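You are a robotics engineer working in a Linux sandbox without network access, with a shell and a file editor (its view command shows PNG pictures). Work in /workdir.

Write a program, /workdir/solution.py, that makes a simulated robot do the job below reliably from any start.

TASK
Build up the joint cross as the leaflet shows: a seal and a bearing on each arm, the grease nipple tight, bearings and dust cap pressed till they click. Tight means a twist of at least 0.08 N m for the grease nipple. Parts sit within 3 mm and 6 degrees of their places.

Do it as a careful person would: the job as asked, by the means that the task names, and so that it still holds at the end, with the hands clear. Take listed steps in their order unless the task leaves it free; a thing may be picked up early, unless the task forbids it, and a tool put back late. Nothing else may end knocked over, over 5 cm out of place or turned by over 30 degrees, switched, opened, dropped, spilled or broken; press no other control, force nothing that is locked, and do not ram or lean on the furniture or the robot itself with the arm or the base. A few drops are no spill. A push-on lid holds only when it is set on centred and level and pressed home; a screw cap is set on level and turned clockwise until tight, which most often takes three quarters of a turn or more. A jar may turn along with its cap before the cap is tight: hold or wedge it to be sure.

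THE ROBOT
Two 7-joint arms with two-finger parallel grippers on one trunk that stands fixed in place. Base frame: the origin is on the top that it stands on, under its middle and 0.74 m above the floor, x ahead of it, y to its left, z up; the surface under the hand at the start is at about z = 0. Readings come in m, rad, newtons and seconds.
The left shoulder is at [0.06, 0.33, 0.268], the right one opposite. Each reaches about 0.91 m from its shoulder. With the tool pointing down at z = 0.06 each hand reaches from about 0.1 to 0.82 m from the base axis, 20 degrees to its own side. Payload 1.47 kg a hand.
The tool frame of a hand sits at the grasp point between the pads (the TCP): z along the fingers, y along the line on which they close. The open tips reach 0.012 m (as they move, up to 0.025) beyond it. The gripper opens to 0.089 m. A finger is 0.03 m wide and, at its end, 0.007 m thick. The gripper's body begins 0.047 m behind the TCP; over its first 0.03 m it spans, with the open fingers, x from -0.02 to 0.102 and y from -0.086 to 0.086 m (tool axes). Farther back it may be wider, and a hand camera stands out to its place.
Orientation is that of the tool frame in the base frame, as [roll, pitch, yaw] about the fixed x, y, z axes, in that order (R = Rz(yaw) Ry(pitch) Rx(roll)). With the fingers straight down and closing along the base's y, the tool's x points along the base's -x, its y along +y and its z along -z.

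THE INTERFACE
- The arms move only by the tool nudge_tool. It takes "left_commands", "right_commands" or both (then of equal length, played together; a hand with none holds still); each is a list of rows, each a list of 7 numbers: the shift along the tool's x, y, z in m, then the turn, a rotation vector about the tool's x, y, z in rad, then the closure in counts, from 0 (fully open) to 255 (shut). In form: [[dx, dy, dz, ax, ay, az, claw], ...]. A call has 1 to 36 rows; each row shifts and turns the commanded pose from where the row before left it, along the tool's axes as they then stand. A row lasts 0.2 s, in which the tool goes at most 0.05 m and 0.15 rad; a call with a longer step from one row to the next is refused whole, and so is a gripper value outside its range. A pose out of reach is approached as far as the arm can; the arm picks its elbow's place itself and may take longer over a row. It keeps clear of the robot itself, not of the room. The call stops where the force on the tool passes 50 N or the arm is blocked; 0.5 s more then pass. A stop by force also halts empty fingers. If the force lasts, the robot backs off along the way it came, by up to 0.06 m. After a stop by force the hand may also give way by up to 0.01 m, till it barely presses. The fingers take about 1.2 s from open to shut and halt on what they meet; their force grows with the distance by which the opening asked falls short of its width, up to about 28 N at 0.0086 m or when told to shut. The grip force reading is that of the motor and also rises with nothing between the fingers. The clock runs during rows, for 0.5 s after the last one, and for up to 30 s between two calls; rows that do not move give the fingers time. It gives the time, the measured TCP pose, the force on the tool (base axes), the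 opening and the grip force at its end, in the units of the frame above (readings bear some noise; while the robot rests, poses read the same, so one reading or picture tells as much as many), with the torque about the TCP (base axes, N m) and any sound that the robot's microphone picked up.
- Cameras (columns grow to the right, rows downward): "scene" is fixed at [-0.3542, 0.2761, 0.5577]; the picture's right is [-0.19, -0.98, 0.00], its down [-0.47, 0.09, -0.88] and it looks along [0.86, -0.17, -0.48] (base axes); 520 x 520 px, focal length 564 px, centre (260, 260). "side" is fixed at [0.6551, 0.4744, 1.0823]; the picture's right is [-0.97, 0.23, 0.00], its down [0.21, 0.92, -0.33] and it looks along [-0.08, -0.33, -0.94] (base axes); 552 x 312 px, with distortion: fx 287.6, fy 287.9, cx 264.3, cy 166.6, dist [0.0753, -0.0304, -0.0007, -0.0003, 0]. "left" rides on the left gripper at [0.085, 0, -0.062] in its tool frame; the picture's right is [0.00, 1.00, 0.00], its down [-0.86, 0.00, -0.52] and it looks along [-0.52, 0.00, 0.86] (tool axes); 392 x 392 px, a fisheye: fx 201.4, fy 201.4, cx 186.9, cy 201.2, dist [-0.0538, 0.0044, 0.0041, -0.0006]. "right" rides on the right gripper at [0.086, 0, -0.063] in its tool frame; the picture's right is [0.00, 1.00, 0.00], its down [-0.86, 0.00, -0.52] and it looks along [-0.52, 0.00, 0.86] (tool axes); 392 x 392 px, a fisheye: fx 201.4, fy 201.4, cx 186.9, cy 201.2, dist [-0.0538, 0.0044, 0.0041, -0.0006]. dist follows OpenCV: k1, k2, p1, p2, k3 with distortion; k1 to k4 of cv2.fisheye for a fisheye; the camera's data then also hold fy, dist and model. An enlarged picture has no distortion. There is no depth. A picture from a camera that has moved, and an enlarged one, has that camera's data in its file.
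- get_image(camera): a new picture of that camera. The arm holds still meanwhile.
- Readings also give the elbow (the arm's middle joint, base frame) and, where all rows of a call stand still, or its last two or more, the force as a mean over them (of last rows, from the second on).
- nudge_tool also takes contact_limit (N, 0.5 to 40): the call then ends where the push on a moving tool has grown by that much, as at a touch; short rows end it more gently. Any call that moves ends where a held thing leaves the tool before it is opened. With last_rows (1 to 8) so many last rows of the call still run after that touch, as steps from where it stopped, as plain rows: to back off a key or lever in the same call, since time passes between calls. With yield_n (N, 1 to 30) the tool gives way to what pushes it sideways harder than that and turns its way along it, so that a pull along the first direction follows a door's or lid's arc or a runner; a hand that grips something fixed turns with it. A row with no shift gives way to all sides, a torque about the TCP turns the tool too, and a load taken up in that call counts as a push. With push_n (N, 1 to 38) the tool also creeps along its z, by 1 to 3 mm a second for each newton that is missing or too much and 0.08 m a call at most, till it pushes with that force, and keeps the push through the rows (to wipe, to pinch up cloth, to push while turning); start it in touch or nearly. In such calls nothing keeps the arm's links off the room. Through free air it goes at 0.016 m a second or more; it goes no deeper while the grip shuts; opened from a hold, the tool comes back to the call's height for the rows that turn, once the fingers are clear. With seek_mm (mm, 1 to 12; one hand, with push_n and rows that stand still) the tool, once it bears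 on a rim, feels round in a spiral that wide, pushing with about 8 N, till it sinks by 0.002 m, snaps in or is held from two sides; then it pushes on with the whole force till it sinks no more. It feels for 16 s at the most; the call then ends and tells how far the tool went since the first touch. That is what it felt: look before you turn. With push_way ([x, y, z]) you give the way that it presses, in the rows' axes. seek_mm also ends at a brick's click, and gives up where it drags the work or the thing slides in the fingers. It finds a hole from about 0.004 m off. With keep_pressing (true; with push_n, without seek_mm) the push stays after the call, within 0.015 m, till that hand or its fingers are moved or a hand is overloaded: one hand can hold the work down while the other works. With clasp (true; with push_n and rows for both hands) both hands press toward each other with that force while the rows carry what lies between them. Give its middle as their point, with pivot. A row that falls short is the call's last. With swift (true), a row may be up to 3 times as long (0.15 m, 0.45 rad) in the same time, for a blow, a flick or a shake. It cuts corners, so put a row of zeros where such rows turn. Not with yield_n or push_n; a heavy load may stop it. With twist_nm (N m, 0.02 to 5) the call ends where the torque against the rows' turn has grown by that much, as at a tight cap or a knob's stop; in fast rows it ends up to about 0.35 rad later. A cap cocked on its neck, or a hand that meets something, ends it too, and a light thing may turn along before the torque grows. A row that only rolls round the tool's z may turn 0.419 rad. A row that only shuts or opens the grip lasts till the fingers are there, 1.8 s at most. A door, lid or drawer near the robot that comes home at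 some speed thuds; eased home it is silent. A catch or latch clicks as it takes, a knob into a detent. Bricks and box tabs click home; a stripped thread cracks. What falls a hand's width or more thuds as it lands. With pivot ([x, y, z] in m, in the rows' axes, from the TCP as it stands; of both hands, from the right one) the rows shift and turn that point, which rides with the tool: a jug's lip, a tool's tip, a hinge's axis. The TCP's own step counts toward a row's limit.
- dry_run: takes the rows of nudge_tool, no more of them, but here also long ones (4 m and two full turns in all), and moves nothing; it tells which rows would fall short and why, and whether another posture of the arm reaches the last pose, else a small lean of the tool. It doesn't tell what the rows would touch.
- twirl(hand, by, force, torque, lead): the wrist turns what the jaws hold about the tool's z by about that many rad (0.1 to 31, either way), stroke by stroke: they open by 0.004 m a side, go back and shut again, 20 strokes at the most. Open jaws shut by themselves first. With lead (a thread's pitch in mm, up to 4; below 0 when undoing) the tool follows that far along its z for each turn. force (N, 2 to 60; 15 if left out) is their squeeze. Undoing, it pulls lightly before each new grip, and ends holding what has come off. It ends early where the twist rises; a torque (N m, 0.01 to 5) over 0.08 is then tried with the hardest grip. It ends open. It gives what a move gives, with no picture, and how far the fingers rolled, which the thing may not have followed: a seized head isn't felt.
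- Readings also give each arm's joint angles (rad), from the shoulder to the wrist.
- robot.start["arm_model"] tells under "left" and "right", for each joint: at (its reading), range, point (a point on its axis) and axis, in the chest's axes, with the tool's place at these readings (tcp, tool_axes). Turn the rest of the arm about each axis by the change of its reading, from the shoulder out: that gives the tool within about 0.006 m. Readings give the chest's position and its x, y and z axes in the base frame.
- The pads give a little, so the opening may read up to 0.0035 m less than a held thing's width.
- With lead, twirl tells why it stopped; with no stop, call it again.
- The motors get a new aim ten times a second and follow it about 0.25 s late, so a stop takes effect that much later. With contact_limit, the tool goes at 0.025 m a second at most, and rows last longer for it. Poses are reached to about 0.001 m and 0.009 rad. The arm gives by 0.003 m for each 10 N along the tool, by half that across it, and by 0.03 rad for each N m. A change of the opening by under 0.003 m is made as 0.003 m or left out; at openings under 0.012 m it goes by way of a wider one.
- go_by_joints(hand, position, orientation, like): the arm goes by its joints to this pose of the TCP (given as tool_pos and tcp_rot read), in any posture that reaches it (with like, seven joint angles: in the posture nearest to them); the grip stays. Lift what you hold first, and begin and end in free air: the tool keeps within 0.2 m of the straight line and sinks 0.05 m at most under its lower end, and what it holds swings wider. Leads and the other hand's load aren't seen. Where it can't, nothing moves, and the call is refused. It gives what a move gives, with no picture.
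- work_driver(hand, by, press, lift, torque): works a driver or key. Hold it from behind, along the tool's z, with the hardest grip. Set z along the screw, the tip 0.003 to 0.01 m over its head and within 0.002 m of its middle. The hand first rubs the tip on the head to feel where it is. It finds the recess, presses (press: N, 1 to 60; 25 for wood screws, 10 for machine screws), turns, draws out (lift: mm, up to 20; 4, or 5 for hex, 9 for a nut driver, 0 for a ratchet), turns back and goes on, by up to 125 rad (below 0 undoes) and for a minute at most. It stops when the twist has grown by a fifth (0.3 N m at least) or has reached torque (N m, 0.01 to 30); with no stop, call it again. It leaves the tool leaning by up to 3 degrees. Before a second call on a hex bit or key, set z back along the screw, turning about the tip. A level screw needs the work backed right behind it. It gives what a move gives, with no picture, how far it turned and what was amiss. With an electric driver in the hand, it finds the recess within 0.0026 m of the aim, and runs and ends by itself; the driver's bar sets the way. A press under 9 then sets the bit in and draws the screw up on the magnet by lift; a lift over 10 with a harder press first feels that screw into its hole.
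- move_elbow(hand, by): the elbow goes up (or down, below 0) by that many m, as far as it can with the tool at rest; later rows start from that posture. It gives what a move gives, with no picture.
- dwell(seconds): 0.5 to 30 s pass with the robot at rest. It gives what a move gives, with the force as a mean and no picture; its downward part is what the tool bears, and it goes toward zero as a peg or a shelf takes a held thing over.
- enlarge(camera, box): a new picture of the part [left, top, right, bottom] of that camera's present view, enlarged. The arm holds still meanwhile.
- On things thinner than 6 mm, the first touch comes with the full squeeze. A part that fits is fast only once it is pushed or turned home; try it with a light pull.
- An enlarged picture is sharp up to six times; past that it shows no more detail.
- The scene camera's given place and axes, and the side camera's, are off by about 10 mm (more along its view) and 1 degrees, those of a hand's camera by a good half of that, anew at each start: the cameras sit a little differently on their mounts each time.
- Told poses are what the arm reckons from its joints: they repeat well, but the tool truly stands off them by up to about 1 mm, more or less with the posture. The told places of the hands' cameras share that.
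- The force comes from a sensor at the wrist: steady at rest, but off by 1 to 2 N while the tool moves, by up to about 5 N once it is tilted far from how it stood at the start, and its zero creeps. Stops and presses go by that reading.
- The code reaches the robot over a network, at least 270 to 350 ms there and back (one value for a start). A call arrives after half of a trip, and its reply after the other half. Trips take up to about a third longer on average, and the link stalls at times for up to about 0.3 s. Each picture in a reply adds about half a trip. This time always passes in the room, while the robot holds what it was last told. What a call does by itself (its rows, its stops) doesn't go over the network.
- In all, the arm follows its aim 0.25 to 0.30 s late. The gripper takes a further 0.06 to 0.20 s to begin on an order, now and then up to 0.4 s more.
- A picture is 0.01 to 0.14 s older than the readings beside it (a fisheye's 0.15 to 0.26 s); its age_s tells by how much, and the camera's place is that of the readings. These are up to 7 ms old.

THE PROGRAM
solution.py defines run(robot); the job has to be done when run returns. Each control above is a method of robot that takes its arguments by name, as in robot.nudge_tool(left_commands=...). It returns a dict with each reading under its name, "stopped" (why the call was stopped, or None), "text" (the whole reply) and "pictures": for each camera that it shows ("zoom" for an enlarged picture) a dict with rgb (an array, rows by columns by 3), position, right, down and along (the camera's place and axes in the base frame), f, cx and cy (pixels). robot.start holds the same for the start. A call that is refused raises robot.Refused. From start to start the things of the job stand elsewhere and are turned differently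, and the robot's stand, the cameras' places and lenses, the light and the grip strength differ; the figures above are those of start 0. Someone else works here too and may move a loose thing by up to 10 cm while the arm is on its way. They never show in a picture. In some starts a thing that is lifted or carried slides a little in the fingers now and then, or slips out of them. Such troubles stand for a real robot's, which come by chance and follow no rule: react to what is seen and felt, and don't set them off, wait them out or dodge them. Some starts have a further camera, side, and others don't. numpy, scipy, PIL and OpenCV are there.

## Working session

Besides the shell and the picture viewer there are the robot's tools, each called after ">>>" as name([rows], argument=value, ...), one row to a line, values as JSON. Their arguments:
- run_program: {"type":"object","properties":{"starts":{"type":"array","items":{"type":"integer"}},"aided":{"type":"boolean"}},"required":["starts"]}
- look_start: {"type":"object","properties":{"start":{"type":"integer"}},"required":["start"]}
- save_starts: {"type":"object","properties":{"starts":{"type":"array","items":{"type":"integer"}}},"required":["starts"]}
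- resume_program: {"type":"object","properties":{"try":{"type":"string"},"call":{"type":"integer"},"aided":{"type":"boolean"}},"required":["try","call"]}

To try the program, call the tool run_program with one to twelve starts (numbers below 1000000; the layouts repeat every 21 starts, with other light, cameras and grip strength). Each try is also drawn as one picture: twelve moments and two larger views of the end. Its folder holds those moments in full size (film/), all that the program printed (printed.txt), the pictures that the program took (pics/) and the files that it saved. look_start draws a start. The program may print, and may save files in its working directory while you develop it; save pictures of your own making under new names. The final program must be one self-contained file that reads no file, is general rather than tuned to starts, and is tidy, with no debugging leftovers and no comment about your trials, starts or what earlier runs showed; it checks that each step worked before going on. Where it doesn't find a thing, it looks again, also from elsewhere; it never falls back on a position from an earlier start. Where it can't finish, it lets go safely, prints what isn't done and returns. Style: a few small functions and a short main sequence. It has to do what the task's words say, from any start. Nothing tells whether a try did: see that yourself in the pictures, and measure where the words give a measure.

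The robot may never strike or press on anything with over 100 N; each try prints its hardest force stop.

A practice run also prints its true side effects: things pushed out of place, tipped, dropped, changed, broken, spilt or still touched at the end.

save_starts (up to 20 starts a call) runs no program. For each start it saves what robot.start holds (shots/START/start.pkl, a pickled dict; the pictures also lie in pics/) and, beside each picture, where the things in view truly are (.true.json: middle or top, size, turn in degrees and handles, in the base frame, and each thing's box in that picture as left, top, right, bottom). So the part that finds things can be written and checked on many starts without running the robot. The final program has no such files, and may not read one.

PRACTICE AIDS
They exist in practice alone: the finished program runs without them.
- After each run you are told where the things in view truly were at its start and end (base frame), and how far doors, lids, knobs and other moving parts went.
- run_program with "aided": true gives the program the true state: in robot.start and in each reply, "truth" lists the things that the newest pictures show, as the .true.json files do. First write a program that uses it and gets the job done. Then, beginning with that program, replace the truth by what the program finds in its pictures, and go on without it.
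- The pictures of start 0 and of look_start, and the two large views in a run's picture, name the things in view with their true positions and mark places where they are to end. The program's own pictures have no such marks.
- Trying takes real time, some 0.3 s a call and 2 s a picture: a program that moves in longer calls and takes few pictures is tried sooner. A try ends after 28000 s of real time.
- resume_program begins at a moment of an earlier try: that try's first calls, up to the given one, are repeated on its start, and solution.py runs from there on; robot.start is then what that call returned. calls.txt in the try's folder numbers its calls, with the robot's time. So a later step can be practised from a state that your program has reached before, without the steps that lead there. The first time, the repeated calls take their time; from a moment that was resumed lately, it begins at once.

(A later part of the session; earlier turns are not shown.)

```bash
cd /workdir; cat src/e_parts.py src/f_job.py
```

```text
# ---------------------------------------------------------------- the things of the job

def rod(radius, low, high, **how):
    return Turned([(0, low), (radius, low), (radius, high), (0, high)], **how)


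def block(length, width, low, high, **how):
    return rod(.5 ** .5, low, high, facets=4, scale=(length, width, 1), **how)


def loop(radius, z, n=16):
    return np.array([radius * heading(2 * np.pi * k / n) + z * Z for k in range(n)])


def border(x, y, z, gap):
    return chain((x, y, z), (-x, y, z), (-x, -y, z), (x, -y, z), (x, y, z), gap=gap)[1:]


def holds(down, closing, width, *ways_in):
    """Tool poses on a part, with the camera either way round.

    A way in gives the lean from `down`, and how far down and aside the pads' lower corner then is.
    """
    square, poses = frame(0, down, np.cross(closing, down)), []
    for lean, depth, aside in ways_in:
        T = square @ pose([aside, 0, depth], lean * Y) @ pose([-.015 if lean < 0 else .015, 0, -tip_reach(width)])
        poses += spins(T, 180)
    return poses


def bulk(kind):
    return (norm(kind.balls[:, :3], axis=1) + kind.balls[:, 3]).max()


def either_way(*ways_in):
    return [(sign * lean, depth, sign * aside) for lean, depth, aside in ways_in for sign in ((1, -1) if lean else (1,))]


# A hold: tool poses on the part, the degrees between like ones round its axis, the openings on the way
# in, on the part and to let go, and whether the part can be fitted from it or only moved.
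Hold = namedtuple('Hold', 'tools step opening width release fitting')
# How a part goes on: its seats on the cross, how far short of one it is let go, how far it has gone on
# by then, and the tool poses, opening and force with which empty fingers drive it home.
Joint = namedtuple('Joint', 'seats short depth tools opening force')
# A kind of thing: colour marks, ways to rest on the bench (the handiest first), edges, and its bulk as solids and as balls.
Kind = namedtuple('Kind', 'name marks rests model solids balls holds joint', defaults=((), None))

AXIS_Z, TOP_Z = .078, .1123
TRUNNIONS = [frame(AXIS_Z * Z, -heading(np.pi / 4 + k * np.pi / 2), Z) for k in range(4)]
BOARD = pose([0, -.098, 0], 1.04 * X) @ pose(.15 * Y)
SLOTS = {name: [frame([x, y, z], -Y, Z) for x in (-.05, .05)] for name, y, z in (('seal', -.04, .037), ('bearing', .035, .0378))}
BEARING_PROFILE = [(0, -.0134), (.029, -.0134), (.03, -.0124), (.03, -.0025), (.03, -.0007), (.03, .0124), (.029, .0134),
                   (.0262, .0134), (0, .0134)]
PEG = frame([.024, 0, .0335], -Z, X)
SHUT_TIPS = holds(-Z, Y, 0, (0, -.001, -.015), (.3, -.001, 0), (.6, -.001, 0), (.9, -.001, 0))

BENCH_MARKS = np.vstack([marks(BENCH, weight, border(.7 + out, .42 + out, 0, .1))
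                         for out, weight in ((-.1, .3), (-.04, .3), (-.012, .4), (.015, -.4), (.045, -.3), (.1, -.3))])
WALLS = [solid(pose([0, .94, .5]), 1.5, .5, 1.5), solid(pose([-1.21, 0, .5]), .5, 1.5, 1.5), solid(pose(1.32 * Z), 2, 2, .5)]

LEAFLET = Kind(
    'leaflet', np.vstack([marks(colour, weight, carry(BOARD, points)) for colour, weight, points in (
        (PALE, .5, border(.198, .138, 0, .04)), (PALE, -.3, border(.228, .168, 0, .04)), (BENCH, -.5, border(.15, .09, 0, .05)),
        (DARK, .3, np.vstack([loop(.015, 0, 6) + [.127, -.087, 0], loop(.008, 0, 3) + [-.022, -.065, 0]])),
        (GREEN, .3, np.vstack([grid([-.05, -.025, 0], -.116, 0), grid([-.17, -.15, -.13], .022, 0)])))]),
    [np.eye(4), pose(.08 * Z, -1.69 * X) @ pose(-.1325 * Z)], [],
    [solid(BOARD, .215, .155, .008), solid(np.eye(4), .215, .1, .006)],
    moved(BOARD, np.c_[grid(np.linspace(-.19, .19, 9), np.linspace(-.13, .13, 7), 0), np.full(63, .032)]))
CROSS = Kind(
    'cross', np.vstack([marks(GREEN, 1, border(.066, .066, .0095, .015)), marks(GREEN, -.7, border(.088, .088, .005, .02)),
                        marks(DARK, .3, loop(.018, .1, 8)), marks(PALE, .15, [carry(T, -.062 * Z[None]) for T in TRUNNIONS])]),
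    [np.eye(4)],
    [Turned([(0, -.0754), (.0186, -.0754), (.0207, -.0733), (.0207, -.046), (.0263, -.046), (.0263, -.005), (0, -.005)], at=T)
     for T in TRUNNIONS]
    + [block(.15, .15, 0, .0095), rod(.0052, .105, TOP_Z, facets=20), rod(.025, .01, .05, edges=False),
       Turned([(.041 * np.sin(a), AXIS_Z - .0335 * np.cos(a)) for a in np.linspace(0, np.pi, 12)], edges=False)],
    [solid(np.eye(4), .075, .075, .0105), solid(pose(.02 * Z), .032, .03), solid(pose(AXIS_Z * Z), .0343), solid(pose(AXIS_Z * Z), .034, .022)]
    + [solid(T, radius, half) for T in TRUNNIONS[:2] for radius, half in ((.0207, .0754), (.0263, .046))],
    np.array([[0, 0, AXIS_Z, .04]] + [[*carry(T, -out * Z[None])[0], .022] for T in TRUNNIONS for out in (.045, .063)]))
CRADLE = Kind(
    'cradle', np.vstack([marks(RED, .5, [carry(T, loop(.0255, 0, 12)) for T in SLOTS['seal']]),
                         marks(RED, -.3, [carry(T, loop(.0255, 0, 6)) for T in SLOTS['bearing']]),
                         marks(PALE, .8, border(.089, .059, .008, .02)), marks(PALE, -.6, border(.105, .075, .002, .02))]),
    [np.eye(4)], [block(.19, .13, 0, .008)],
    [solid(np.eye(4), .095, .065, .008)] + [solid(pose([*T[:2, 3], 0]), .026, .018, .015) for T in SLOTS['seal'] + SLOTS['bearing']],
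    np.c_[loop(1, .008, 4) * [.085, .05, 1], np.zeros(4)])
HOLDER = Kind(
    'holder', np.vstack([marks(BLUE, 1, border(.038, .014, .026, .012)), marks(BLUE, -.3, border(.06, .035, .013, .02)),
                         marks(BENCH, .15, border(.06, .035, .013, .02)), marks(YELLOW, .3, carry(PEG, loop(.003, -.004, 4)))]),
    [np.eye(4)], [block(.09, .04, 0, .026)], [solid(np.eye(4), .045, .02, .026)], np.array([[-.035, 0, .026, 0]]))
SEAL = Kind(
    'seal', np.vstack([marks(RED, 1.1, loop(.0255, 0)), marks(RED, -.4, loop(.036, 0)), marks(RED, -.3, loop(.012, 0, 6))]),
    [frame(.029 * Z, X, Z), frame(.005 * Z, Z, X)], [Turned([(.0224, -.005), (.0288, -.005), (.0288, .005), (.0224, .005)])],
    [solid(np.eye(4), .0288, .005)], np.c_[loop(.024, 0), np.full(16, .007)],
    [Hold(holds(-X, Z, .01, (0, -.0221, -.015)), 15, .03, .01, .0177, True),
     Hold([pose(.0256 * Y) @ T for T in holds(-Z, Y, .0064, *either_way(
         (1.05, .003, .002), (.78, .003, 0), (.4, .003, -.004), (.2, .002, -.008)))], 15, .02, .0064, .016, False)],
    Joint([T @ pose(-.051 * Z) for T in TRUNNIONS], .0155, .0139, holds(-X, Y, .0447, (0, .0054, -.035)), .0447, 8))
BEARING = Kind(
    'bearing', np.vstack([marks(NOT_BENCH, 1.3, np.vstack([loop(.025, .009), loop(.025, -.009), loop(.012, 0, 8)])),
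                          marks(NOT_BENCH, -1.1, np.vstack([loop(.042, .024), loop(.042, -.024)]))]
                         + [marks(colour, -.8, loop(.02, 0, 8)) for colour in (BLUE, GREEN, RED)]),
    [frame(.0133 * Z, -Z, X), frame(.0298 * Z, X, Z), frame(.0133 * Z, Z, X)], [Turned(BEARING_PROFILE)],
    [solid(np.eye(4), .03, .0135)], np.c_[np.vstack([loop(.018, 0, 10), [0, 0, 0]]), np.full(11, .016)],
    [Hold(holds(-X, Y, .06, *either_way((0, .007, -.015), (.4, .012, -.008), (.8, .012, 0), (1.15, .014, .003)))
          + [T for down in (Z, -Z) for T in holds(down, Y, .06, (.78, .009, -.002), (.4, .009, -.009))], 15, .076, .06, .072, True),
     Hold(holds(-X, Z, .027, (0, -.005, -.015), (0, -.015, -.015)), 10, .047, .0267, .045, False)],
    Joint([T @ pose(-.07 * Z) for T in TRUNNIONS], 0, .0187, holds(-X, Y, 0, (0, .006, -.0433)), 0, 32))
NIPPLE = Kind(
    'grease nipple', np.vstack([marks(YELLOW, .7, grid(0, 0, np.linspace(-.008, .01, 5))), marks(BENCH, -.5, grid(0, 0, np.linspace(-.011, .011, 6))),
                                marks(YELLOW, -.5, grid(0, [-.016, .016], [-.012, 0, .012])), marks(BENCH, .4, grid(0, [-.015, .015], [-.012, 0, .012]))]),
    [frame(.0085 * Z, X, Z)],
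    [rod(.0098, -.0051, .0051, facets=6), Turned([(0, .002), (.00475, .002), (.00475, .0123), (.0037, .0133), (0, .0133)], 24),
     Turned([(0, -.0156), (.0018, -.0156), (.0033, -.0138), (.0031, -.012), (.0021, -.0102), (.0024, -.0085), (.004, -.006), (0, -.004)],
            24, smooth=True)],
    [solid(np.eye(4), .0098, .0051), solid(pose(-.001 * Z), .0048, .0145)], np.array([[0, 0, z, .011] for z in (-.006, .004)]),
    [Hold(holds(-X, Y, .0197, (.1, .0068, -.0258))[1:], 60, .03, .0197, .03, True),
     Hold(holds(-X, Y, .0197, *either_way(*[(lean, .0066, .018 * lean - .015) for lean in (0, .2, .4, .6, .8)])), 60, .03, .0197, .03, False),
     Hold([pose(turn=rock * Y) @ T for rock in (0, .09, -.09) for T in holds(-X, Z, .0293, (0, .005, -.005), (0, .005, -.025), *either_way(
         (.1, .0055, -.005), (.1, .0055, -.015), (.1, .0075, -.025), *[(lean, .006, .018 * lean - .014) for lean in (0, .25, .4, .55, .7)]))],
         60, .04, .0293, .04, False),
     Hold([pose(turn=skew * X) @ T for skew in (.35, -.35, .52, -.52, .66, -.66, .8, -.8) for T in holds(
         -X, Y, .0225, (0, .0064, -.0045), (0, .0064, -.015), (0, .0064, -.0255), *either_way(*[(lean, .0064, aside) for lean, aside in (
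             (.25, -.019), (.25, -.004), (.45, -.0085), (.45, -.002), (.55, -.0055), (.65, -.0035), (.85, 0))]))],
          60, .031, .022, .031, False),
     Hold(holds(-X, Y, .0197, (1.15, .0068, -.0008))[:1], 60, .03, .0197, .03, True)],
    Joint([frame(.1175 * Z, -Z, X)], .004, .0042, holds(Z, Y, .018, (0, -.001, -.015))[:1], .03, 5))
CAP = Kind(
    'dust cap', np.vstack([marks(YELLOW, 1, loop(.003, 0, 6)), marks(YELLOW, -.7, loop(.016, 0, 8))]),
    [frame(.0075 * Z, -Z, X), frame(.007 * Z, X, Z), frame(.0075 * Z, Z, X)],
    [Turned([(0, -.0075), (.0055, -.0075), (.007, -.0055), (.007, .0075), (.0044, .0075), (.0036, .0067), (0, .0067)], 24)],
    [solid(np.eye(4), .007, .0075)], np.array([[0, 0, 0, .011]]),
    [Hold(holds(Z, Y, .0136, (0, .0045, -.015), *[(lean, .0055, aside) for lean, aside in (
        (.4, -.007), (.6, -.003), (.72, -.001), (.82, 0), (.92, 0), (1.03, .001), (1.15, .002))])
        + holds(-X, Y, .0136, (.1, .0052, -.026), (.78, .0052, -.006), (.78, .0052, 0), (-.78, .0052, 0))
        + holds(-Z, Y, .0136, (.4, .0058, -.0225), (.4, .0055, -.007)), 15, .03, .0136, .026, True),
     Hold(holds(-X, Z, .015, (0, .005, -.005), (0, .005, -.025), *either_way((.4, .0055, -.007), (.8, .0055, 0))), 15, .028, .015, .026, False)],
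    Joint([frame(.1312 * Z, -Z, X)], 0, .0094, holds(Z, Y, 0, (0, -.0075, -.015))[:1], 0, 22))


# ---------------------------------------------------------------- the room, and finding things in it

def turned_over(kind, place, view):
    """Whether a view shows a bearing the other way round than this pose has it. Its needles are of brass."""
    def warmth(*radii):
        pixels = view.project(carry(place, np.vstack([loop(radius, .0134 * np.sign(facing)) for radius in radii])))[0]
        red, _, blue = view.light[tuple(np.clip(pixels, 0, view.size - 1).astype(int).T[::-1])].T
        return np.median(np.log(red / blue))

    facing = unit((view.camera() - place)[:3, 3]) @ place[:3, 2]
    return kind is BEARING and abs(facing) > .3 and (warmth(.012, .018, .023) > warmth(.028) + .13) != (facing > 0)


class Thing:
    """A thing where it was last seen (None while held or lost). It may ride on a stand or be in a seat.

    `last` is the place where it was lost, `home` the one that it has been drawn away from. `balked` lists
    the arms that found no way to it, and `handy` tells that it has been set down to be taken up anew.
    """

    def __init__(self, kind, place=None, stand=None):
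        self.kind, self.pose, self.stand, self.last, self.home = kind, place, stand, None, None
        self.seat, self.failures, self.balked = None, 0, []
        self.fast = self.done = self.handy = False

    def lose(self, place):
        self.pose = self.stand = self.seat = None
        self.fast, self.handy, self.last = False, False, place[:3, 3] * [1, 1, 0]


class Job:
    """The robot with what is known of the bench and the things on it. One arm works at a time."""

    def __init__(self, robot):
        self.robot, self.arms = robot, [Arm(robot, side) for side in MIRROR]
        self.arm = self.bench = self.cross = None
        self.things, self.random = [], np.random.default_rng(0)

    def of_kind(self, kind):
        return [thing for thing in self.things if thing.kind is kind]

    def other(self, arm):
        return self.arms[arm is self.arms[0]]

    def clutter(self, *but):
        return [item for thing in self.things if thing.pose is not None and thing not in but
                for item in placed(thing.pose, thing.kind.solids)]

    def solids(self, arm, *but, parked=False):
        """All that an arm has to keep off."""
        other = self.other(arm)
        return (MAST + placed(self.bench, WALLS) + self.clutter(*but)
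                + [solid(pose(ball[:3]), ball[3] + .015) for ball in other.balls(other.parking if parked else None) if ball[3] > .015])

    def places(self, step, margin=.02):
        return carry(self.bench, grid(np.arange(margin - .7, .7 - margin, step), np.arange(margin - .42, .42 - margin, step), 0))

    def view(self, picture, arm=None):
        view = View(picture, arm)
        view.hide(np.vstack([each.balls() for each in self.arms] + [TRUNK_BALLS]))
        return view

    def look(self, camera):
        arm = next((arm for arm in self.arms if arm.side == camera), None)
        return self.view(self.robot.get_image(camera=camera)['pictures'][camera], arm)

    def singling_out(self, thing, views):
        """The views with the other known things covered."""
        cover = [moved(each.pose, each.kind.balls) for each in self.things if each.pose is not None and thing not in (each, each.stand)]
        return [view.without(np.vstack(cover + [np.zeros((0, 4))])) for view in views]

    def spot(self, thing, views, places, step, rests=None):
        """Where the colours of a thing show best: pose and likeness."""
        kind, views = thing.kind, self.singling_out(thing, views)
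        places = places[distance(self.clutter(thing, *(each for each in self.things if each.kind is not kind)), places) > .02]
        return max((search(views, kind.marks, places, step, 23, rest) for rest in rests or kind.rests), key=lambda item: item[1])

    def track(self, thing, views):
        """Follows a thing, with all that rides on it, as far as it may have been moved. Tells whether it shows."""
        old, kind = thing.pose, thing.kind
        new, score = self.spot(thing, views, disc(old[:3, 3], .125, .012 if len(kind.marks) > 60 else .007), .01,
                               [shifted(old, old[:3, 3] * [-1, -1, 0])])
        if score < .45:
            return False
        if score < likeness(self.singling_out(thing, views), kind.marks, old) + .2:
            new = old
        alike = headings(new, 360 if kind is HOLDER else 10 if kind.holds and abs(old[2, 2]) > .5 else 180)
        new = min(alike, key=lambda T: gap_between(T, old))
        if kind is CRADLE or kind is HOLDER:
            fitted, _, found = max((fit(kind.model, T, views, [.004, .004, 0, 0, 0, .06], self.clutter(thing),
                                        spans=(.008, .006, .004, .003, .002, .0015)) for T in (old, new)), key=lambda item: item[2])
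            new = fitted if found > .45 else new if gap_between(old, new) > .025 else old
        self.shift(thing, new)
        return True

    def shift(self, thing, new):
        change = new @ inv(thing.pose)
        for each in self.things:
            if each is thing or each.stand is thing:
                each.pose = change @ each.pose

    # ------------------------------------------------------------ getting about

    def travel(self, arm, q):
        """Takes an arm to a posture through free air. Tells whether a way was found."""
        nodes = route(arm.side, arm.q, q, arm.hand(), self.solids(arm))
        try:
            for node in [] if nodes is None else nodes[1:]:
                arm.swing(node)
        except self.robot.Refused:
            return False
        return nodes is not None

    def go(self, arm, paths, width=None, but=(), costs=0):
        """Takes an arm to the start of the easiest of these paths, and gives that path's index."""
        index, q, cost = ways(arm.side, paths, hand_balls(arm.width if width is None else width), self.solids(arm, *but))
        cost = cost + (costs + np.zeros(len(paths)))[index] + .08 * norm(q - arm.q, axis=1)
        for _ in range(min(len(cost), 5)):
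            best = np.argmin(cost)
            if self.travel(arm, q[best]):
                return index[best]
            cost = cost + 2 * np.exp(-norm(q - q[best], axis=1))
        raise Trouble(f'the {arm.side} arm finds no way')

    def approach(self, thing, paths, width, costs):
        """Takes whichever empty hand can follow one of these paths at a thing to its start. Gives the arm and the path."""
        for arm in (self.arm, self.other(self.arm)):
            if len(ways(arm.side, paths, hand_balls(width), self.solids(arm, thing, parked=True))[0]):
                self.engage(arm)
                arm.grip(width)
                path = paths[self.go(arm, paths, but=[thing], costs=np.array(costs))]
                arm.rest()
                return arm, path
        raise Trouble(f'no hand can get at the {thing.kind.name}')

    def watch(self, arm, place, far, leans=(0, .3, -.3, .6, -.6, .9, -.9), shun=(), past=()):
        """Points a hand camera at a place from that far off: if it can, not from the sides to shun, and past some solids."""
        paths, costs = [], []
        for lean, yaw in product(leans, np.arange(0, 6.2, .52) + self.random.uniform(0, .52)):
            T = frame((0, 0, 0), -Z, heading(yaw)) @ pose(turn=lean * Y)
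            camera = T @ arm.mount
            paths.append([shifted(T, place - far * camera[:3, 2] - camera[:3, 3])])
            free = distance(past, place - np.outer(np.arange(.03, .15, .01), camera[:3, 2]), .03).min()
            costs.append(abs(lean - leans[0]) - 60 * free + sum(np.exp(2 * (heading(yaw) @ old[:3, 0] - 1)) for old in shun))
        self.go(arm, paths, costs=np.array(costs))
        arm.rest()

    def choose_parking(self, arm):
        """A posture well clear of the room, the work and the other arm."""
        q = self.random.uniform([-2.9, -1.2, -.3, .7, -.3, .5, 0], [2.9, .3, .3, 2.7, .3, 1.9, 0], (800, 7)) + arm.q * [0, 0, 0, 0, 0, 0, 1]
        gap = np.minimum(clearance(arm.side, q, arm.hand(), self.solids(arm)).min(1), .04)
        busy = [solid(pose(thing.pose[:3, 3] * [1, 1, 0]), .1, .55) for thing in self.things if thing.kind is not LEAFLET and thing.pose is not None]
        busy.append(solid(pose(carry(MIRROR[self.other(arm).side], SHOULDER[None])[0]), .25))
        middles = arm_balls(arm.side, q, arm.hand()[-6:])[0]
        room = distance(busy, middles, .4).mean(1) + .1 * np.minimum(middles[:, -6:, 2].min(1), .35)
        return q[np.argsort(.012 * norm(q - arm.q, axis=1) - room - 10 * gap)]

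    def engage(self, arm):
        """Sets an arm to work, with the other one out of its way."""
        if arm is not self.arm:
            other = self.other(arm)
            if not any(self.travel(other, q) for q in [other.parking, *self.choose_parking(other)[:30:6]]):
                raise Trouble(f'the {other.side} arm cannot make way')
            other.parking, self.arm = other.q, arm
        if not arm.calibrated:
            self.calibrate(arm)

    # ------------------------------------------------------------ measuring

    def cross_model(self):
        """The edges of the cross with its bearings, and the bulk of the other things."""
        firm = [part for part in self.of_kind(BEARING) if part.done]
        return (CROSS.model + [Turned(BEARING_PROFILE, at=BEARING.joint.seats[part.seat]) for part in firm], self.clutter(self.cross, *firm))

    def calibrate(self, arm):
        """Measures the cross and the hand camera's true place together, from several sides."""
        views, (model, blockers), first = [], self.cross_model(), not self.other(arm).calibrated
        if first:
            self.watch(arm, self.cross.pose[:3, 3], .38)
            if not self.track(self.cross, [self.look(arm.side)]):
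                self.seek(self.cross)
        for far, lean in ((.32, 0), (.2, .1), (.28, .6), (.2, -.1), (.24, .35)) * 2:
            cross, arm.mount = self.cross.pose, MOUNT
            self.watch(arm, cross[:3, 3] + .06 * Z, far, (lean, lean + .25, lean - .25), [view.tool for view in views])
            views.append(arm.close_up(cross[:3, 3] + .06 * Z, .125))
            if len(views) < 5:
                continue
            for seen, spans in (([view.tinted(GREEN) for view in views], (.025, .02, .015, .01, .007, .005)),
                                (views, (.005, .004, .003, .002, .0012, .0007, .0005, .0005))):
                cross, change, found = fit(model, cross, seen, [.01, .01, .001, 0, 0, .05], blockers,
                                           mount_slack=[.006, .006, .01, .015, .015, .015], spans=spans)
                arm.mount = arm.mount @ change
            if found > .55:
                if first:
                    self.cross.pose = shifted(cross, -cross[2, 3] * Z)
                arm.bias, arm.calibrated = (self.cross.pose - cross)[:3, 3], True
                arm.pose, arm.aim = shifted(arm.pose, arm.bias), shifted(arm.aim, arm.bias)
                return
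        raise Trouble('the cross cannot be measured')

    def survey(self):
        """Finds the bench with its walls, the leaflet, the cross and the cradles in the first pictures."""
        arms = {arm.side: arm for arm in self.arms}
        views = [self.view(picture, arms.get(camera)) for camera, picture in self.robot.start['pictures'].items()]
        span = np.arange(-.6, .61, .1)
        self.bench = search(views, BENCH_MARKS, grid(span, span, 0), .1, 35)[0]
        leaflet, self.cross = Thing(LEAFLET), Thing(CROSS)
        self.things += [leaflet, self.cross, Thing(CRADLE), Thing(CRADLE)]
        leaflet.pose = self.spot(leaflet, views, self.places(.05, .1), .05)[0]
        # The wall is on the long side where the leaflet stands, and no camera is behind it.
        across = carry(inv(self.bench), np.array([leaflet.pose[:3, 3]] + [view.camera()[:3, 3] for view in views]))[:, 1]
        if across[0] - (across[1:] - across[1:].clip(-.5, .5)).sum() < 0:
            self.bench = self.bench @ pose(turn=np.pi * Z)
        self.cross.pose = self.spot(self.cross, views, self.places(.03, .08), .03)[0]
        for cradle in self.of_kind(CRADLE):
            place, score = self.spot(cradle, views, self.places(.03, .08), .03)
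            cradle.pose = place if score > .55 else None
        for arm in self.arms:
            arm.parking = self.choose_parking(arm)[0]

    def seek(self, thing):
        """Looks for a thing all over the bench, from one place after another, till a close look bears it out."""
        step = .03 if thing.kind is CRADLE or thing.kind is CROSS else .008
        near = self.cross.pose[:3, 3] if thing.last is None else thing.last
        places, spots, before, decoys = self.places(step), self.places(.26, .16), [], np.zeros((0, 4))
        for k, spot in enumerate([near, near, near, *spots[np.argsort(norm(spots - near, axis=1))]]):
            if k == 3 and thing.kind is NIPPLE:
                thing.pose, thing.stand = self.cross.pose @ pose(TOP_Z * Z) @ NIPPLE.rests[0], self.cross
                if self.inspect(thing, TOP_Z):
                    return
            try:
                self.watch(self.arm, spot, .42, shun=before[-2:])
            except Trouble:
                continue
            before.append(self.arm.pose)
            view = self.look(self.arm.side)
            if thing.last is not None and k < 2:
                self.follow_stands(near, [view], (LEAFLET, CRADLE, HOLDER), .3)
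            shown = places[np.isfinite(view.project(places)[1]) & (norm(places - spot, axis=1) < (.2 if k < 2 and thing.last is not None else .8))]
            for _ in range(2):
                place, score = self.spot(thing, [view.without(decoys)], shown, step)
                if score < .6:
                    break
                thing.pose = place
                if not thing.kind.holds or self.inspect(thing):
                    return
                decoys = np.vstack([decoys, np.r_[place[:3, 3], bulk(thing.kind)]])
        thing.last = near
        raise Trouble(f'the {thing.kind.name} is nowhere to be seen')

    def follow_stands(self, place, views, kinds=(CRADLE, HOLDER), within=.14):
        for stand in sum(map(self.of_kind, kinds), []):
            if norm(stand.pose[:3, 3] - place) < within:
                self.track(stand, views)

    def two_views(self, arm, part, rests):
        """Close pictures of a part from two sides that show it, and the place where the lines of sight meet."""
        place, tried, close, lines = part.pose[:3, 3], [], [], []
        self.engage(arm)
        while len(close) < 2 and len(tried) - len(close) < 3:
            self.watch(arm, place, .2, shun=tried or [arm.pose], past=self.clutter(part))
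            tried.append(arm.pose)
            wide = self.look(arm.side)
            self.follow_stands(place, [wide])
            seen, score = self.spot(part, [wide], disc(place, .04, .008), .008, rests)
            if score > .45:
                place, ray = seen[:3, 3], unit((seen - wide.camera())[:3, 3])
                close.append(arm.close_up(place, bulk(part.kind) + .025))
                lines.append((wide, 1.01 * np.eye(3) - np.outer(ray, ray), place))
        if lines:
            place = np.linalg.solve(sum(across for _, across, _ in lines), sum(across @ point for _, across, point in lines))
        return [wide for wide, _, _ in lines], close, place

    def inspect(self, part, level=0):
        """Goes to see how a loose part lies, at or a little above this level. Tells whether it is there; else it counts as lost."""
        kind, place, close, found = part.kind, part.pose, [], 0
        rests = [shifted(rest, level * Z) for rest in kind.rests]
        for arm in (self.arm, self.other(self.arm)):
            try:
                wide, close, middle = self.two_views(arm, part, rests)
                break
            except Trouble as trouble:
                print(trouble)
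        if close:
            leaning = [rest @ pose(turn=lean * Y) for rest in rests if abs(rest[2, 2]) < .5 for lean in (.7, -.7, 1.57, -1.57)]
            lies = [T for lie in rests + leaning for T in headings(shifted(lie, middle * [1, 1, 0]), 15 if abs(lie[2, 2]) < .9 else 360)]
            span = np.linspace(-.018, .018, 13)
            guesses = [place] + scan(kind.model, lies, close, grid(span, span, np.linspace(-.003, .03, 12)))[:10]
            place, found = best_fit(kind.model, guesses, close, [.003, .003, .003, .15, .15, .2], self.clutter(part))
        balls = moved(place, kind.balls)
        borne = -.012 < (np.minimum(distance(self.clutter(part), balls[:, :3]), balls[:, 2]) - balls[:, 3]).min() < .004
        if found < .45 or not borne or max(likeness([view], kind.marks, place) for view in wide) < .4:
            part.lose(part.pose)
            return False
        if any(turned_over(kind, place, view) for view in close):
            place = place @ pose(turn=np.pi * X)
        for rest in kind.rests:
            if abs(place[2, 3] - rest[2, 3]) < .003 and abs(place[2, 2] - rest[2, 2]) < (.08 if abs(rest[2, 2]) < .5 else .003):
                place = pose((place - rest)[:3, 3] * [1, 1, 0], np.arctan2(place[1, 2], place[0, 2]) * Z) @ rest
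        part.pose, part.stand = place, None
        return True

    def sight(self, arm, part):
        """Measures where a loose part now is, from where the hand is. It counts as lost if it doesn't show."""
        wide, old, kind = [self.look(arm.side)], part.pose, part.kind
        self.follow_stands(old[:3, 3], wide)
        if not part.stand:
            self.track(part, wide)
        view, guesses = arm.close_up(part.pose[:3, 3], bulk(kind) + .022), [part.pose]
        if not part.stand:
            guesses += [old] + scan(kind.model, headings(part.pose, 360 if abs(old[2, 2]) > .5 else 10), [view], disc(0, .016, .002))[:4]
        place, found = best_fit(kind.model, guesses, [view], [.003, .003, 0, 0, 0, .04 if part.stand else .2], self.clutter(part))
        either_way_round = np.sign(place[:3, 2] @ old[:3, 2]) if kind is SEAL else 1
        part.pose = frame(place[:3, 3], either_way_round * place[:3, 2], old[:3, 0])
        if found < (.42 if part.stand or likeness(wide, kind.marks, place) > .3 else .65):
            part.lose(old)
```

```bash
cd /workdir; cat src/g_steps.py
```

```text
# ---------------------------------------------------------------- choosing how to handle a part

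def pick_path(T, aside):
    return [T @ pose(-.08 * Z), T @ pose(-.04 * Z), T, shifted(T, aside + .008 * Z), shifted(T, aside + .07 * Z)]


def way_out(job, part):
    """How a part has to be drawn aside, if at all, before it can be lifted."""
    def merit(aside):
        path = chain(0 * Z, aside + .008 * Z, aside + .07 * Z, gap=.012)[1:]
        return min((distance(solids, balls[:, :3] + path[:, None]) - balls[:, 3]).min(), .003) - .1 * norm(aside)

    balls, solids = moved(part.pose, part.kind.balls), job.clutter(part)
    return max([0 * Z, *loop(.055, 0, 24)], key=merit)


def place_path(T, run_up):
    return [shifted(T, .06 * Z - run_up), shifted(T, -run_up), T, T @ pose(-.06 * Z)]


def tilt(T):
    return np.arccos(np.clip(-T[2, 2], -1, 1))


# A place to bring a part to: the index if it is a seat, the pose, the last stretch of the way, the drawback.
Goal = namedtuple('Goal', 'seat pose run_up cost')


def free_seats(job, kind):
    """The seats that a part of this kind can go to."""
    taken, joint = [part.seat for part in job.of_kind(kind)], kind.joint
    seats = [(k, job.cross.pose @ seat @ pose(-joint.short * Z)) for k, seat in enumerate(joint.seats) if k not in taken]
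    return [Goal(k, T, (joint.depth + .013) * T[:3, 2], 0) for k, T in seats]


def deliveries(goals, held, step):
    """Tool paths that bring a part, held in this way, to one of the goals: paths, goals and costs."""
    found = [(place_path(T @ inv(held), goal.run_up), goal) for goal in goals for T in spins(goal.pose, step) if tilt(T @ inv(held)) < 1.6]
    return [path for path, _ in found], [goal for _, goal in found], np.array([goal.cost + .7 * tilt(path[2]) for path, goal in found])


def delivery_cost(arm, hold, tool, goals, solids, most):
    """The cost of the easiest delivery from a hold, looked for among the cheap goals first."""
    paths, _, costs = deliveries(goals, inv(tool), max(hold.step, 30))
    least = np.inf
    for batch in np.array_split(np.argsort(costs), len(costs) // 40 + 1):
        if len(batch) and costs[batch[0]] + .3 < min(least, most):
            index, _, cost = ways(arm.side, [paths[k] for k in batch], hand_balls(hold.release), solids)
            least = min([least, *(cost + costs[batch][index])])
    return least


def pick_costs(arm, hold, tools, solids, aside=0 * Z):
    """The cost of taking a part with each of these tool poses."""
    costs, upright = np.full(len(tools), np.inf), np.array([k for k, T in enumerate(tools) if tilt(T) < 1.25], int)
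    if len(upright):
        index, _, cost = ways(arm.side, [pick_path(tools[k], aside) for k in upright], hand_balls(hold.opening), solids)
        np.minimum.at(costs, upright[index], cost)
    return costs + [.7 * tilt(T) for T in tools]


def fitting_costs(job, part, places, most=6.):
    """Roughly what it costs to take a part from each of these poses and fit it."""
    costs, seats = np.full(len(places), most), free_seats(job, part.kind)
    for extra, arm in ((0, job.arm), (1.5, job.other(job.arm))):
        solids = job.solids(arm, part, parked=True)
        for hold, tool in ((hold, tool) for hold in part.kind.holds if hold.fitting for tool in hold.tools):
            left = np.nonzero(costs == most)[0]
            picks = pick_costs(arm, hold, [T @ tool for k in left for T in spins(places[k], 60)], solids).reshape(-1, 6).min(1)
            if np.isfinite(picks).any():
                costs[left] = np.minimum(extra + picks + delivery_cost(arm, hold, tool, seats, solids, most), most)
    return costs


def free_rests(job, part, arm):
    """Ways to set a part down at roomy places on the bench, from which it can best be fitted."""
    places, shoulder, goals = job.places(.04, .1), carry(MIRROR[arm.side], SHOULDER[None] * [1, 1, 0]), []
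    cramp = (3 * np.abs(norm(places - shoulder, axis=1) - .48) + norm(places - job.cross.pose[:3, 3], axis=1)
             - 10 * distance(job.solids(arm, part, parked=True), places + grid(0, 0, [.02, .14])[:, None], .14).min(0))
    for _ in range(3):
        place = places[cramp.argmin()]
        goals += [Goal(None, T, -.03 * Z, cramp.min() + 1.5 * k ** 2) for k, rest in enumerate(part.kind.rests)
                  for T in headings(shifted(rest, place), 45 if abs(rest[2, 2]) < .5 else 360)]
        cramp += 9 * (norm(places - place, axis=1) < .15)
    costs = fitting_costs(job, part, [goal.pose for goal in goals]) + [goal.cost for goal in goals]
    return [goal._replace(cost=cost) for goal, cost in zip(goals, costs - costs.min())]


def plan(job, part, to_fit):
    """The best way to take a part: arm, hold, tool pose on the part, and whether it can then be fitted. Or None."""
    best, least, detour, aside = None, np.inf, 9 if part.handy else 2.5, way_out(job, part)
    rests = cache(lambda arm: free_rests(job, part, arm))
    choices = [(1.5 * (arm is not job.arm) + 3 * part.balked.count(arm) + detour * (not direct) + .2 * k ** 2
                + part.failures * job.random.uniform(0, 1), arm, hold, direct)
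               for arm in job.arms for k, hold in enumerate(part.kind.holds) for direct in {False, to_fit and hold.fitting}]
    for extra, arm, hold, direct in sorted(choices, key=lambda choice: choice[0]):
        if extra > least:
            break
        solids, picks = job.solids(arm, part, parked=True), []
        for tool in hold.tools:
            tools = [T @ tool for T in spins(np.eye(4), hold.step)]
            costs = pick_costs(arm, hold, part.pose @ tools, solids, aside) + part.failures * job.random.uniform(0, .5, len(tools))
            picks += [(extra + costs.min(), tools[costs.argmin()])] if costs.min() < least else []
        for cost, tool in sorted(picks, key=lambda pick: pick[0]):
            cost += delivery_cost(arm, hold, tool, free_seats(job, part.kind) if direct else rests(arm), solids, least - cost)
            if cost < least:
                best, least = (arm, hold, tool, direct), cost
    return best


# ---------------------------------------------------------------- handling a part

def take(arm, part, hold, path):
    """Grips a part that has just been measured, and lifts it."""
    above, _, there, drawn_out, lifted = path
    arm.settle(above)
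    if not arm.slide(there, step=.005, rest=2, contact_limit=10):
        raise Trouble(f'the fingers met something on their way to the {part.kind.name}')
    arm.grip(0)
    arm.part, arm.hold, arm.held = part, hold, inv(there) @ part.pose
    if not arm.holding():
        arm.part = None
        arm.grip(hold.opening)
        raise Trouble(f'the fingers missed the {part.kind.name}')
    part.pose = part.stand = None
    if arm.slide(drawn_out, step=.005):
        arm.slide(lifted, step=.008)


def purchases(thing, way):
    """Spots where the finger tips can slide a thing this way, with their drawbacks: on top of a stand, or behind a part."""
    balls, middle = moved(thing.pose, thing.kind.balls), thing.pose[:3, 3]
    if thing.kind.holds:
        low = max((balls[:, 2] - balls[:, 3]).min(), 0) + .002
        spots = np.r_[middle[:2], low] - np.outer(np.arange(0, .08, .003), way)
        return [(spots[np.argmax((cdist(spots[:, :2], balls[:, :2]) - balls[:, 3]).min(1) > .015)], 0)]
    ahead, aside, _ = carry(inv(frame(middle, Z, way)), balls[:, :3]).T
    return sorted(zip(balls[:, :3], 40 * np.abs(aside) - 10 * ahead), key=lambda item: item[1])[:2]


def drag(job, thing, shifts):
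    """Slides a thing along the bench with the shut finger tips, by one of these shifts, and sees where it went."""
    paths, costs = [], []
    for rank, shift in enumerate(shifts):
        for spot, drawback in purchases(thing, unit(shift)):
            for T in (S @ tips for S in spins(pose(spot), 30) for tips in SHUT_TIPS):
                paths.append([T @ pose(-.07 * Z), shifted(T, .02 * Z), T, shifted(T, shift), shifted(T, shift) @ pose(-.06 * Z)])
                costs.append(.2 * rank + drawback + tilt(T))
    arm, (_, near, start, end, _) = job.approach(thing, paths, 0, costs)
    if not arm.slide(near, step=.005, contact_limit=10):
        raise Trouble(f'the fingers met something on their way to the {thing.kind.name}')
    arm.settle(shifted(start, .003 * Z))
    if thing.kind.holds:
        arm.feel(start, -Z, 2)
    else:
        arm.feel(shifted(start, -.008 * Z), -Z, 16)
    arm.slide(shifted(arm.aim, (end - start)[:3, 3]), step=.004, contact_limit=20)
    job.shift(thing, shifted(thing.pose, (arm.pose - start)[:3, 3] * [1, 1, 0]))
    arm.slide(shifted(arm.pose, .008 * Z), step=.004)
    arm.slide(arm.aim @ pose(-.06 * Z), step=.01, rest=3)
    if thing.kind.holds:
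        return job.inspect(thing)
    job.watch(arm, thing.pose[:3, 3], .3, past=job.clutter(thing))
    return job.track(thing, [job.look(arm.side)])


def draw_out(job, thing):
    """Slides a part that no hand can take, or the stand that it rides on, to where there is more room."""
    def room(shift):
        along, above = ((distance(solids, balls[:, :3] + np.linspace(start, end, 12)[:, None]) - balls[:, 3]).min(1)
                        for start, end in ((0 * Z, shift), (shift, shift + .16 * Z)))
        return above.min() + 10 * min(along.min() - min(along[0], .005), 0)

    load = [each for each in job.things if thing in (each, each.stand)]
    balls, solids = np.vstack([moved(each.pose, each.kind.balls) for each in load]), job.solids(job.arm, *load, parked=True)
    if thing.kind.holds:
        return drag(job, thing, sorted(loop(.06, 0, 16), key=room)[:-10:-1])
    thing.home = thing.pose[:3, 3] if thing.home is None else thing.home
    drag(job, thing, [max(loop(.095, 0, 24), key=room)])


def pick_up(job, part, to_fit):
    """Goes to a part, measures it and takes it up. Tells whether it can be fitted from that hold."""
    for _ in range(5):
        if part.pose is None:
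            job.seek(part)
        choice, expected = plan(job, part, to_fit), part.pose
        if choice is None:
            if part.stand or job.inspect(part, TOP_Z * (expected[2, 3] > TOP_Z)) and norm((expected - part.pose)[:3, 3]) < .002:
                draw_out(job, part.stand or part)
            continue
        arm, hold, tool, direct = choice
        job.engage(arm)
        arm.grip(hold.opening)
        try:
            job.go(arm, [pick_path(expected @ tool, way_out(job, part))], but=[part])
        except Trouble:
            part.balked.append(arm)
            raise
        arm.rest()
        job.sight(arm, part)
        if part.pose is not None and gap_between(expected, part.pose) < .04:
            path = pick_path(part.pose @ tool, way_out(job, part))
            if len(ways(arm.side, [path], hand_balls(hold.opening), job.solids(arm, part))[0]):
                take(arm, part, hold, path)
                return direct
    raise Trouble(f'the {part.kind.name} could not be taken up')


def fetch(job, part):
    """Takes up a part so that it can be fitted. One that lies awkwardly is first moved to a handier place."""
    for _ in range(4):
        if pick_up(job, part, True):
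            return
        set_down(job, job.arm)
    raise Trouble(f'the {part.kind.name} cannot be held for fitting')


def bring(job, arm, goals, step):
    """Carries the held part to the run-up of the easiest goal, and gives that goal."""
    paths, goals, costs = deliveries(goals, arm.held, step)
    if not paths or not arm.holding():
        raise Trouble(f'the {arm.part.kind.name} cannot be carried on')
    best = job.go(arm, paths, arm.hold.release, costs=costs)
    if not arm.slide(paths[best][1], step=.005, rest=3, contact_limit=12):
        raise Trouble(f'the {arm.part.kind.name} did not get to its place')
    return goals[best]


def measure_held(job, arm, goal):
    """Measures how the part lies in the fingers, and gives the picture, which shows the way to the goal too."""
    kind, place = arm.part.kind, arm.pose @ arm.held
    view = arm.close_up(.7 * place[:3, 3] + .3 * goal[:3, 3], bulk(kind) + .025)
    slide, twist = min(bulk(kind) / 10, .003), .06 if arm.hold is SEAL.holds[1] else .015
    slack = [slide, .0005, slide, twist, .08, twist]
    place, found = best_fit(kind.model, spins(place, 30)[:2 if kind is NIPPLE else 1], [view], slack, job.clutter(), arm.pose)
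    if found < .45 or not arm.holding():
        raise Trouble(f'the {kind.name} is not in the fingers as it should be')
    arm.held = inv(arm.pose) @ place
    if turned_over(kind, place, view):
        arm.held = arm.held @ pose(turn=np.pi * X)
        raise Trouble('the bearing is held the wrong way round')
    return view


def lined_up(arm, goal):
    """The tool pose that puts the held part on the goal, turned no more than that takes."""
    return frame(goal[:3, 3], goal[:3, 2], (arm.pose @ arm.held)[:3, 0]) @ inv(arm.held)


def let_go(arm):
    arm.part.pose, arm.part = arm.pose @ arm.held, None
    arm.grip(arm.hold.release)
    arm.slide(arm.aim @ pose(-.06 * Z), step=.008, rest=3)


def set_down(job, arm, blind=False):
    """Sets the held part down on the bench, gently. If it can't be measured first, it has to be looked for again."""
    part = arm.part
    _, goal, run_up, _ = bring(job, arm, free_rests(job, part, arm), arm.hold.step)
    if not blind:
        measure_held(job, arm, goal)
    there = lined_up(arm, goal)
    arm.settle(shifted(there, -run_up / (1 if blind else 6)))
    arm.feel(shifted(there, -.001 * Z), -Z, 2)
    let_go(arm)
    part.pose, part.handy = goal, True
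    if blind:
        part.lose(goal)


def put_on(job, arm):
    """Puts the held part on a free seat of the cross, presses it on and lets go."""
    part, joint = arm.part, arm.part.kind.joint
    seat, goal, run_up, _ = bring(job, arm, free_seats(job, part.kind), 15)
    way, clicks = unit(run_up), arm.clicks
    for miss in (0, .0008, .0014, .002):
        view, (model, blockers) = measure_held(job, arm, goal), job.cross_model()
        cross, _, found = fit(model, job.cross.pose, [view], [.0006, .0006, .0003, 0, 0, 0],
                              blockers + placed(arm.pose @ arm.held, part.kind.solids), spans=(.0015, .001, .0007, .0005))
        # A seal that comes a little high stretches over its arm; one that comes low is stopped by the fingers.
        aside = miss * unit(np.cross(way, job.random.normal(size=3))) + (part.kind is SEAL) * (.0007 + miss) * Z
        there = shifted(lined_up(arm, goal), aside + (found > .4) * (cross - job.cross.pose)[:3, 3])
        arm.settle(shifted(there, -(joint.depth + .003) * way))
        if arm.feel(shifted(there, -.3 * joint.depth * way), way, min(joint.force, 10)) < .2 * joint.depth or not arm.holding():
            break
        arm.slide(shifted(there, -run_up), step=.005, rest=3)
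    else:
        raise Trouble(f'the {part.kind.name} does not go on')
    if arm.clicks == clicks and arm.holding():
        arm.feel(shifted(there, .0025 * way), way, joint.force)
    arm.ease_off(way)
    part.seat, part.fast = seat, arm.clicks > clicks
    let_go(arm)


def reach_seat(job, part):
    """Brings empty fingers near a part and sees that it is on the cross. Gives the arm and its path from there."""
    joint = part.kind.joint
    seat = job.cross.pose @ joint.seats[part.seat]
    run_up = (joint.short + .012) * seat[:3, 2]
    paths = [place_path(T @ tool, run_up) for tool in joint.tools for T in spins(seat, 15) if tilt(T @ tool) < 1.3]
    arm, path = job.approach(part, paths, joint.opening, [tilt(path[2]) for path in paths])
    short_of_seat(job, part)
    return arm, path


def push_home(job, part):
    """Pushes a part on to its stop with empty fingers."""
    arm, (_, before, there, _) = reach_seat(job, part)
    way, clicks = unit((there - before)[:3, 3]), arm.clicks
    if not arm.slide(before, step=.005, contact_limit=10):
        raise Trouble(f'the fingers met something in front of the {part.kind.name}')
    arm.settle(before)
    arm.feel(shifted(there, .004 * way), way, part.kind.joint.force)
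    part.fast |= arm.clicks > clicks or part.kind is SEAL
    arm.slide(shifted(there, -.008 * way), step=.004)
    arm.slide(arm.aim @ pose(-.06 * Z), step=.01, rest=3)


def screw_tight(job, part):
    """Turns the nipple in till the wrist feels the twist asked for."""
    arm, (_, before, there, _) = reach_seat(job, part)
    arm.settle(before)
    if not arm.slide(there, step=.002, rest=2, contact_limit=8):
        raise Trouble('the fingers met something round the grease nipple')
    for _ in range(4):
        arm.read(job.robot.twirl(hand=arm.side, by=16, force=20, torque=.12, lead=1))
        part.fast = 'twist' in (arm.stopped or '')
        if arm.stopped:
            break
    arm.aim = arm.pose
    arm.grip(part.kind.joint.opening)
    arm.slide(arm.aim @ pose(-.06 * Z), step=.01, rest=3)


def short_of_seat(job, part):
    """Measures how far a part on the cross still is from home. It counts as lost if it doesn't show there."""
    kind, seat = part.kind, job.cross.pose @ part.kind.joint.seats[part.seat]
    view = job.arm.close_up(seat[:3, 3], bulk(kind) + .02)
    guesses = [T @ pose(-short * Z) for short in np.arange(0, kind.joint.short + .007, .003)
               for T in spins(seat, 20)[:3 if kind is NIPPLE else 1]]
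    place, found = best_fit(kind.model, guesses, [view], [.0005, .0005, .003, .01, .01, .1 * (kind is NIPPLE)], job.clutter(part), seat, ())
    if found < .35:
        part.lose(seat)
        raise Trouble(f'the {kind.name} is no longer on the cross')
    part.pose = place
    return (seat - place)[:3, 3] @ seat[:3, 2]


def mount(job, part):
    """Fits one part, or goes on with it, and checks that it is home. One that stays jammed is to come off again."""
    again = part.seat is not None
    if not again:
        fetch(job, part)
        put_on(job, job.arm)
    if again or not part.fast:
        (screw_tight if part.kind is NIPPLE else push_home)(job, part)
    short = short_of_seat(job, part)
    part.done = part.fast and short < .002
    if not part.done:
        if again and short > .5 * part.kind.joint.depth and part.kind is not NIPPLE:
            part.seat, part.fast = None, False
            job.inspect(part)
        raise Trouble(f'the {part.kind.name} is not home')


def recover(job):
    """Gets the working hand empty and into free air after a step that failed."""
    arm = job.arm
    for blind in (False, False, True, True, True):
        arm.rest()
        arm.aim = arm.pose
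        if arm.part and not arm.holding():
            arm.part.lose(arm.pose)
            arm.part = None
        for back in (arm.pose @ pose(-.05 * Z), shifted(arm.pose, .05 * Z)):
            if len(ways(arm.side, [[back]], hand_balls(arm.width), job.solids(arm))[0]):
                arm.slide(back, step=.005, contact_limit=15)
                break
        try:
            return arm.part and set_down(job, arm, blind)
        except Trouble as trouble:
            print(trouble)
    # No way was found to a free place: the part is lowered on to whatever lies below it.
    arm.slide(shifted(arm.pose, -arm.pose[2, 3] * Z), contact_limit=4)
    part = arm.part
    let_go(arm)
    part.lose(part.pose)


# ---------------------------------------------------------------- the job

def take_stock(job):
    """Finds the parts: the rings in their cradles, the cap on its holder and the nipple."""
    middle = job.cross.pose[:3, 3]
    job.engage(min(job.arms, key=lambda arm: abs(norm(carry(MIRROR[arm.side], SHOULDER[None]) - middle) - .5)))
    for cradle in job.of_kind(CRADLE):
        if cradle.pose is None:
            job.seek(cradle)
        job.things += [Thing(kind, cradle.pose @ slot, cradle) for kind in (SEAL, BEARING) for slot in SLOTS[kind.name]]
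    holder = Thing(HOLDER)
    job.seek(holder)
    job.things += [holder, Thing(CAP, holder.pose @ PEG, holder), Thing(NIPPLE)]


def clear_away(job, nipple):
    """Lays the nipple aside if the bearings would bar the way to it."""
    if nipple.pose is None:
        job.seek(nipple)
    if norm((nipple.pose - job.cross.pose)[:2, 3]) < .145:
        pick_up(job, nipple, False)
        set_down(job, job.arm)


def push_back(job, stand):
    """Slides a stand that has been drawn out back to where it stood."""
    for _ in range(3):
        if stand.home is not None and norm(stand.home - stand.pose[:3, 3]) > .025:
            drag(job, stand, [.9 * (stand.home - stand.pose[:3, 3])])


def attempt(job, step, part):
    """Tries a step. If it fails, the hand is cleared and the failure is counted against the part."""
    try:
        step(job, part)
        return True
    except Trouble as trouble:
        print(trouble)
        part.failures += 1
        recover(job)
        return False


def mount_all(job, kind):
    """Fits all parts of a kind, the nearest first. A part that gives trouble again and again waits for the others."""
    def order(part):
        return part.failures // 3, not part.failures, 0 if part.pose is None else norm((part.pose - job.cross.pose)[:2, 3])

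    while left := [part for part in job.of_kind(kind) if not part.done]:
        part = min(left, key=order)
        if part.failures > 6:
            raise Trouble(f'the {kind.name} could not be fitted')
        attempt(job, mount, part)


def run(robot):
    job = Job(robot)
    try:
        job.survey()
        take_stock(job)
        any(attempt(job, clear_away, *job.of_kind(NIPPLE)) for _ in range(3))
        for kind in (SEAL, BEARING, NIPPLE, CAP):
            mount_all(job, kind)
    except (Trouble, robot.Refused) as trouble:
        print('Stopped:', trouble)
    for stand in job.of_kind(CRADLE) + job.of_kind(HOLDER):
        any(attempt(job, push_back, stand) for _ in range(3))
    if job.arm:
        job.travel(job.arm, job.arm.parking)
    for kind in (SEAL, BEARING, NIPPLE, CAP):
        missing = len(kind.joint.seats) - sum(part.done for part in job.of_kind(kind))
        if missing:
            print(f'Not done: {missing} x {kind.name}')
```

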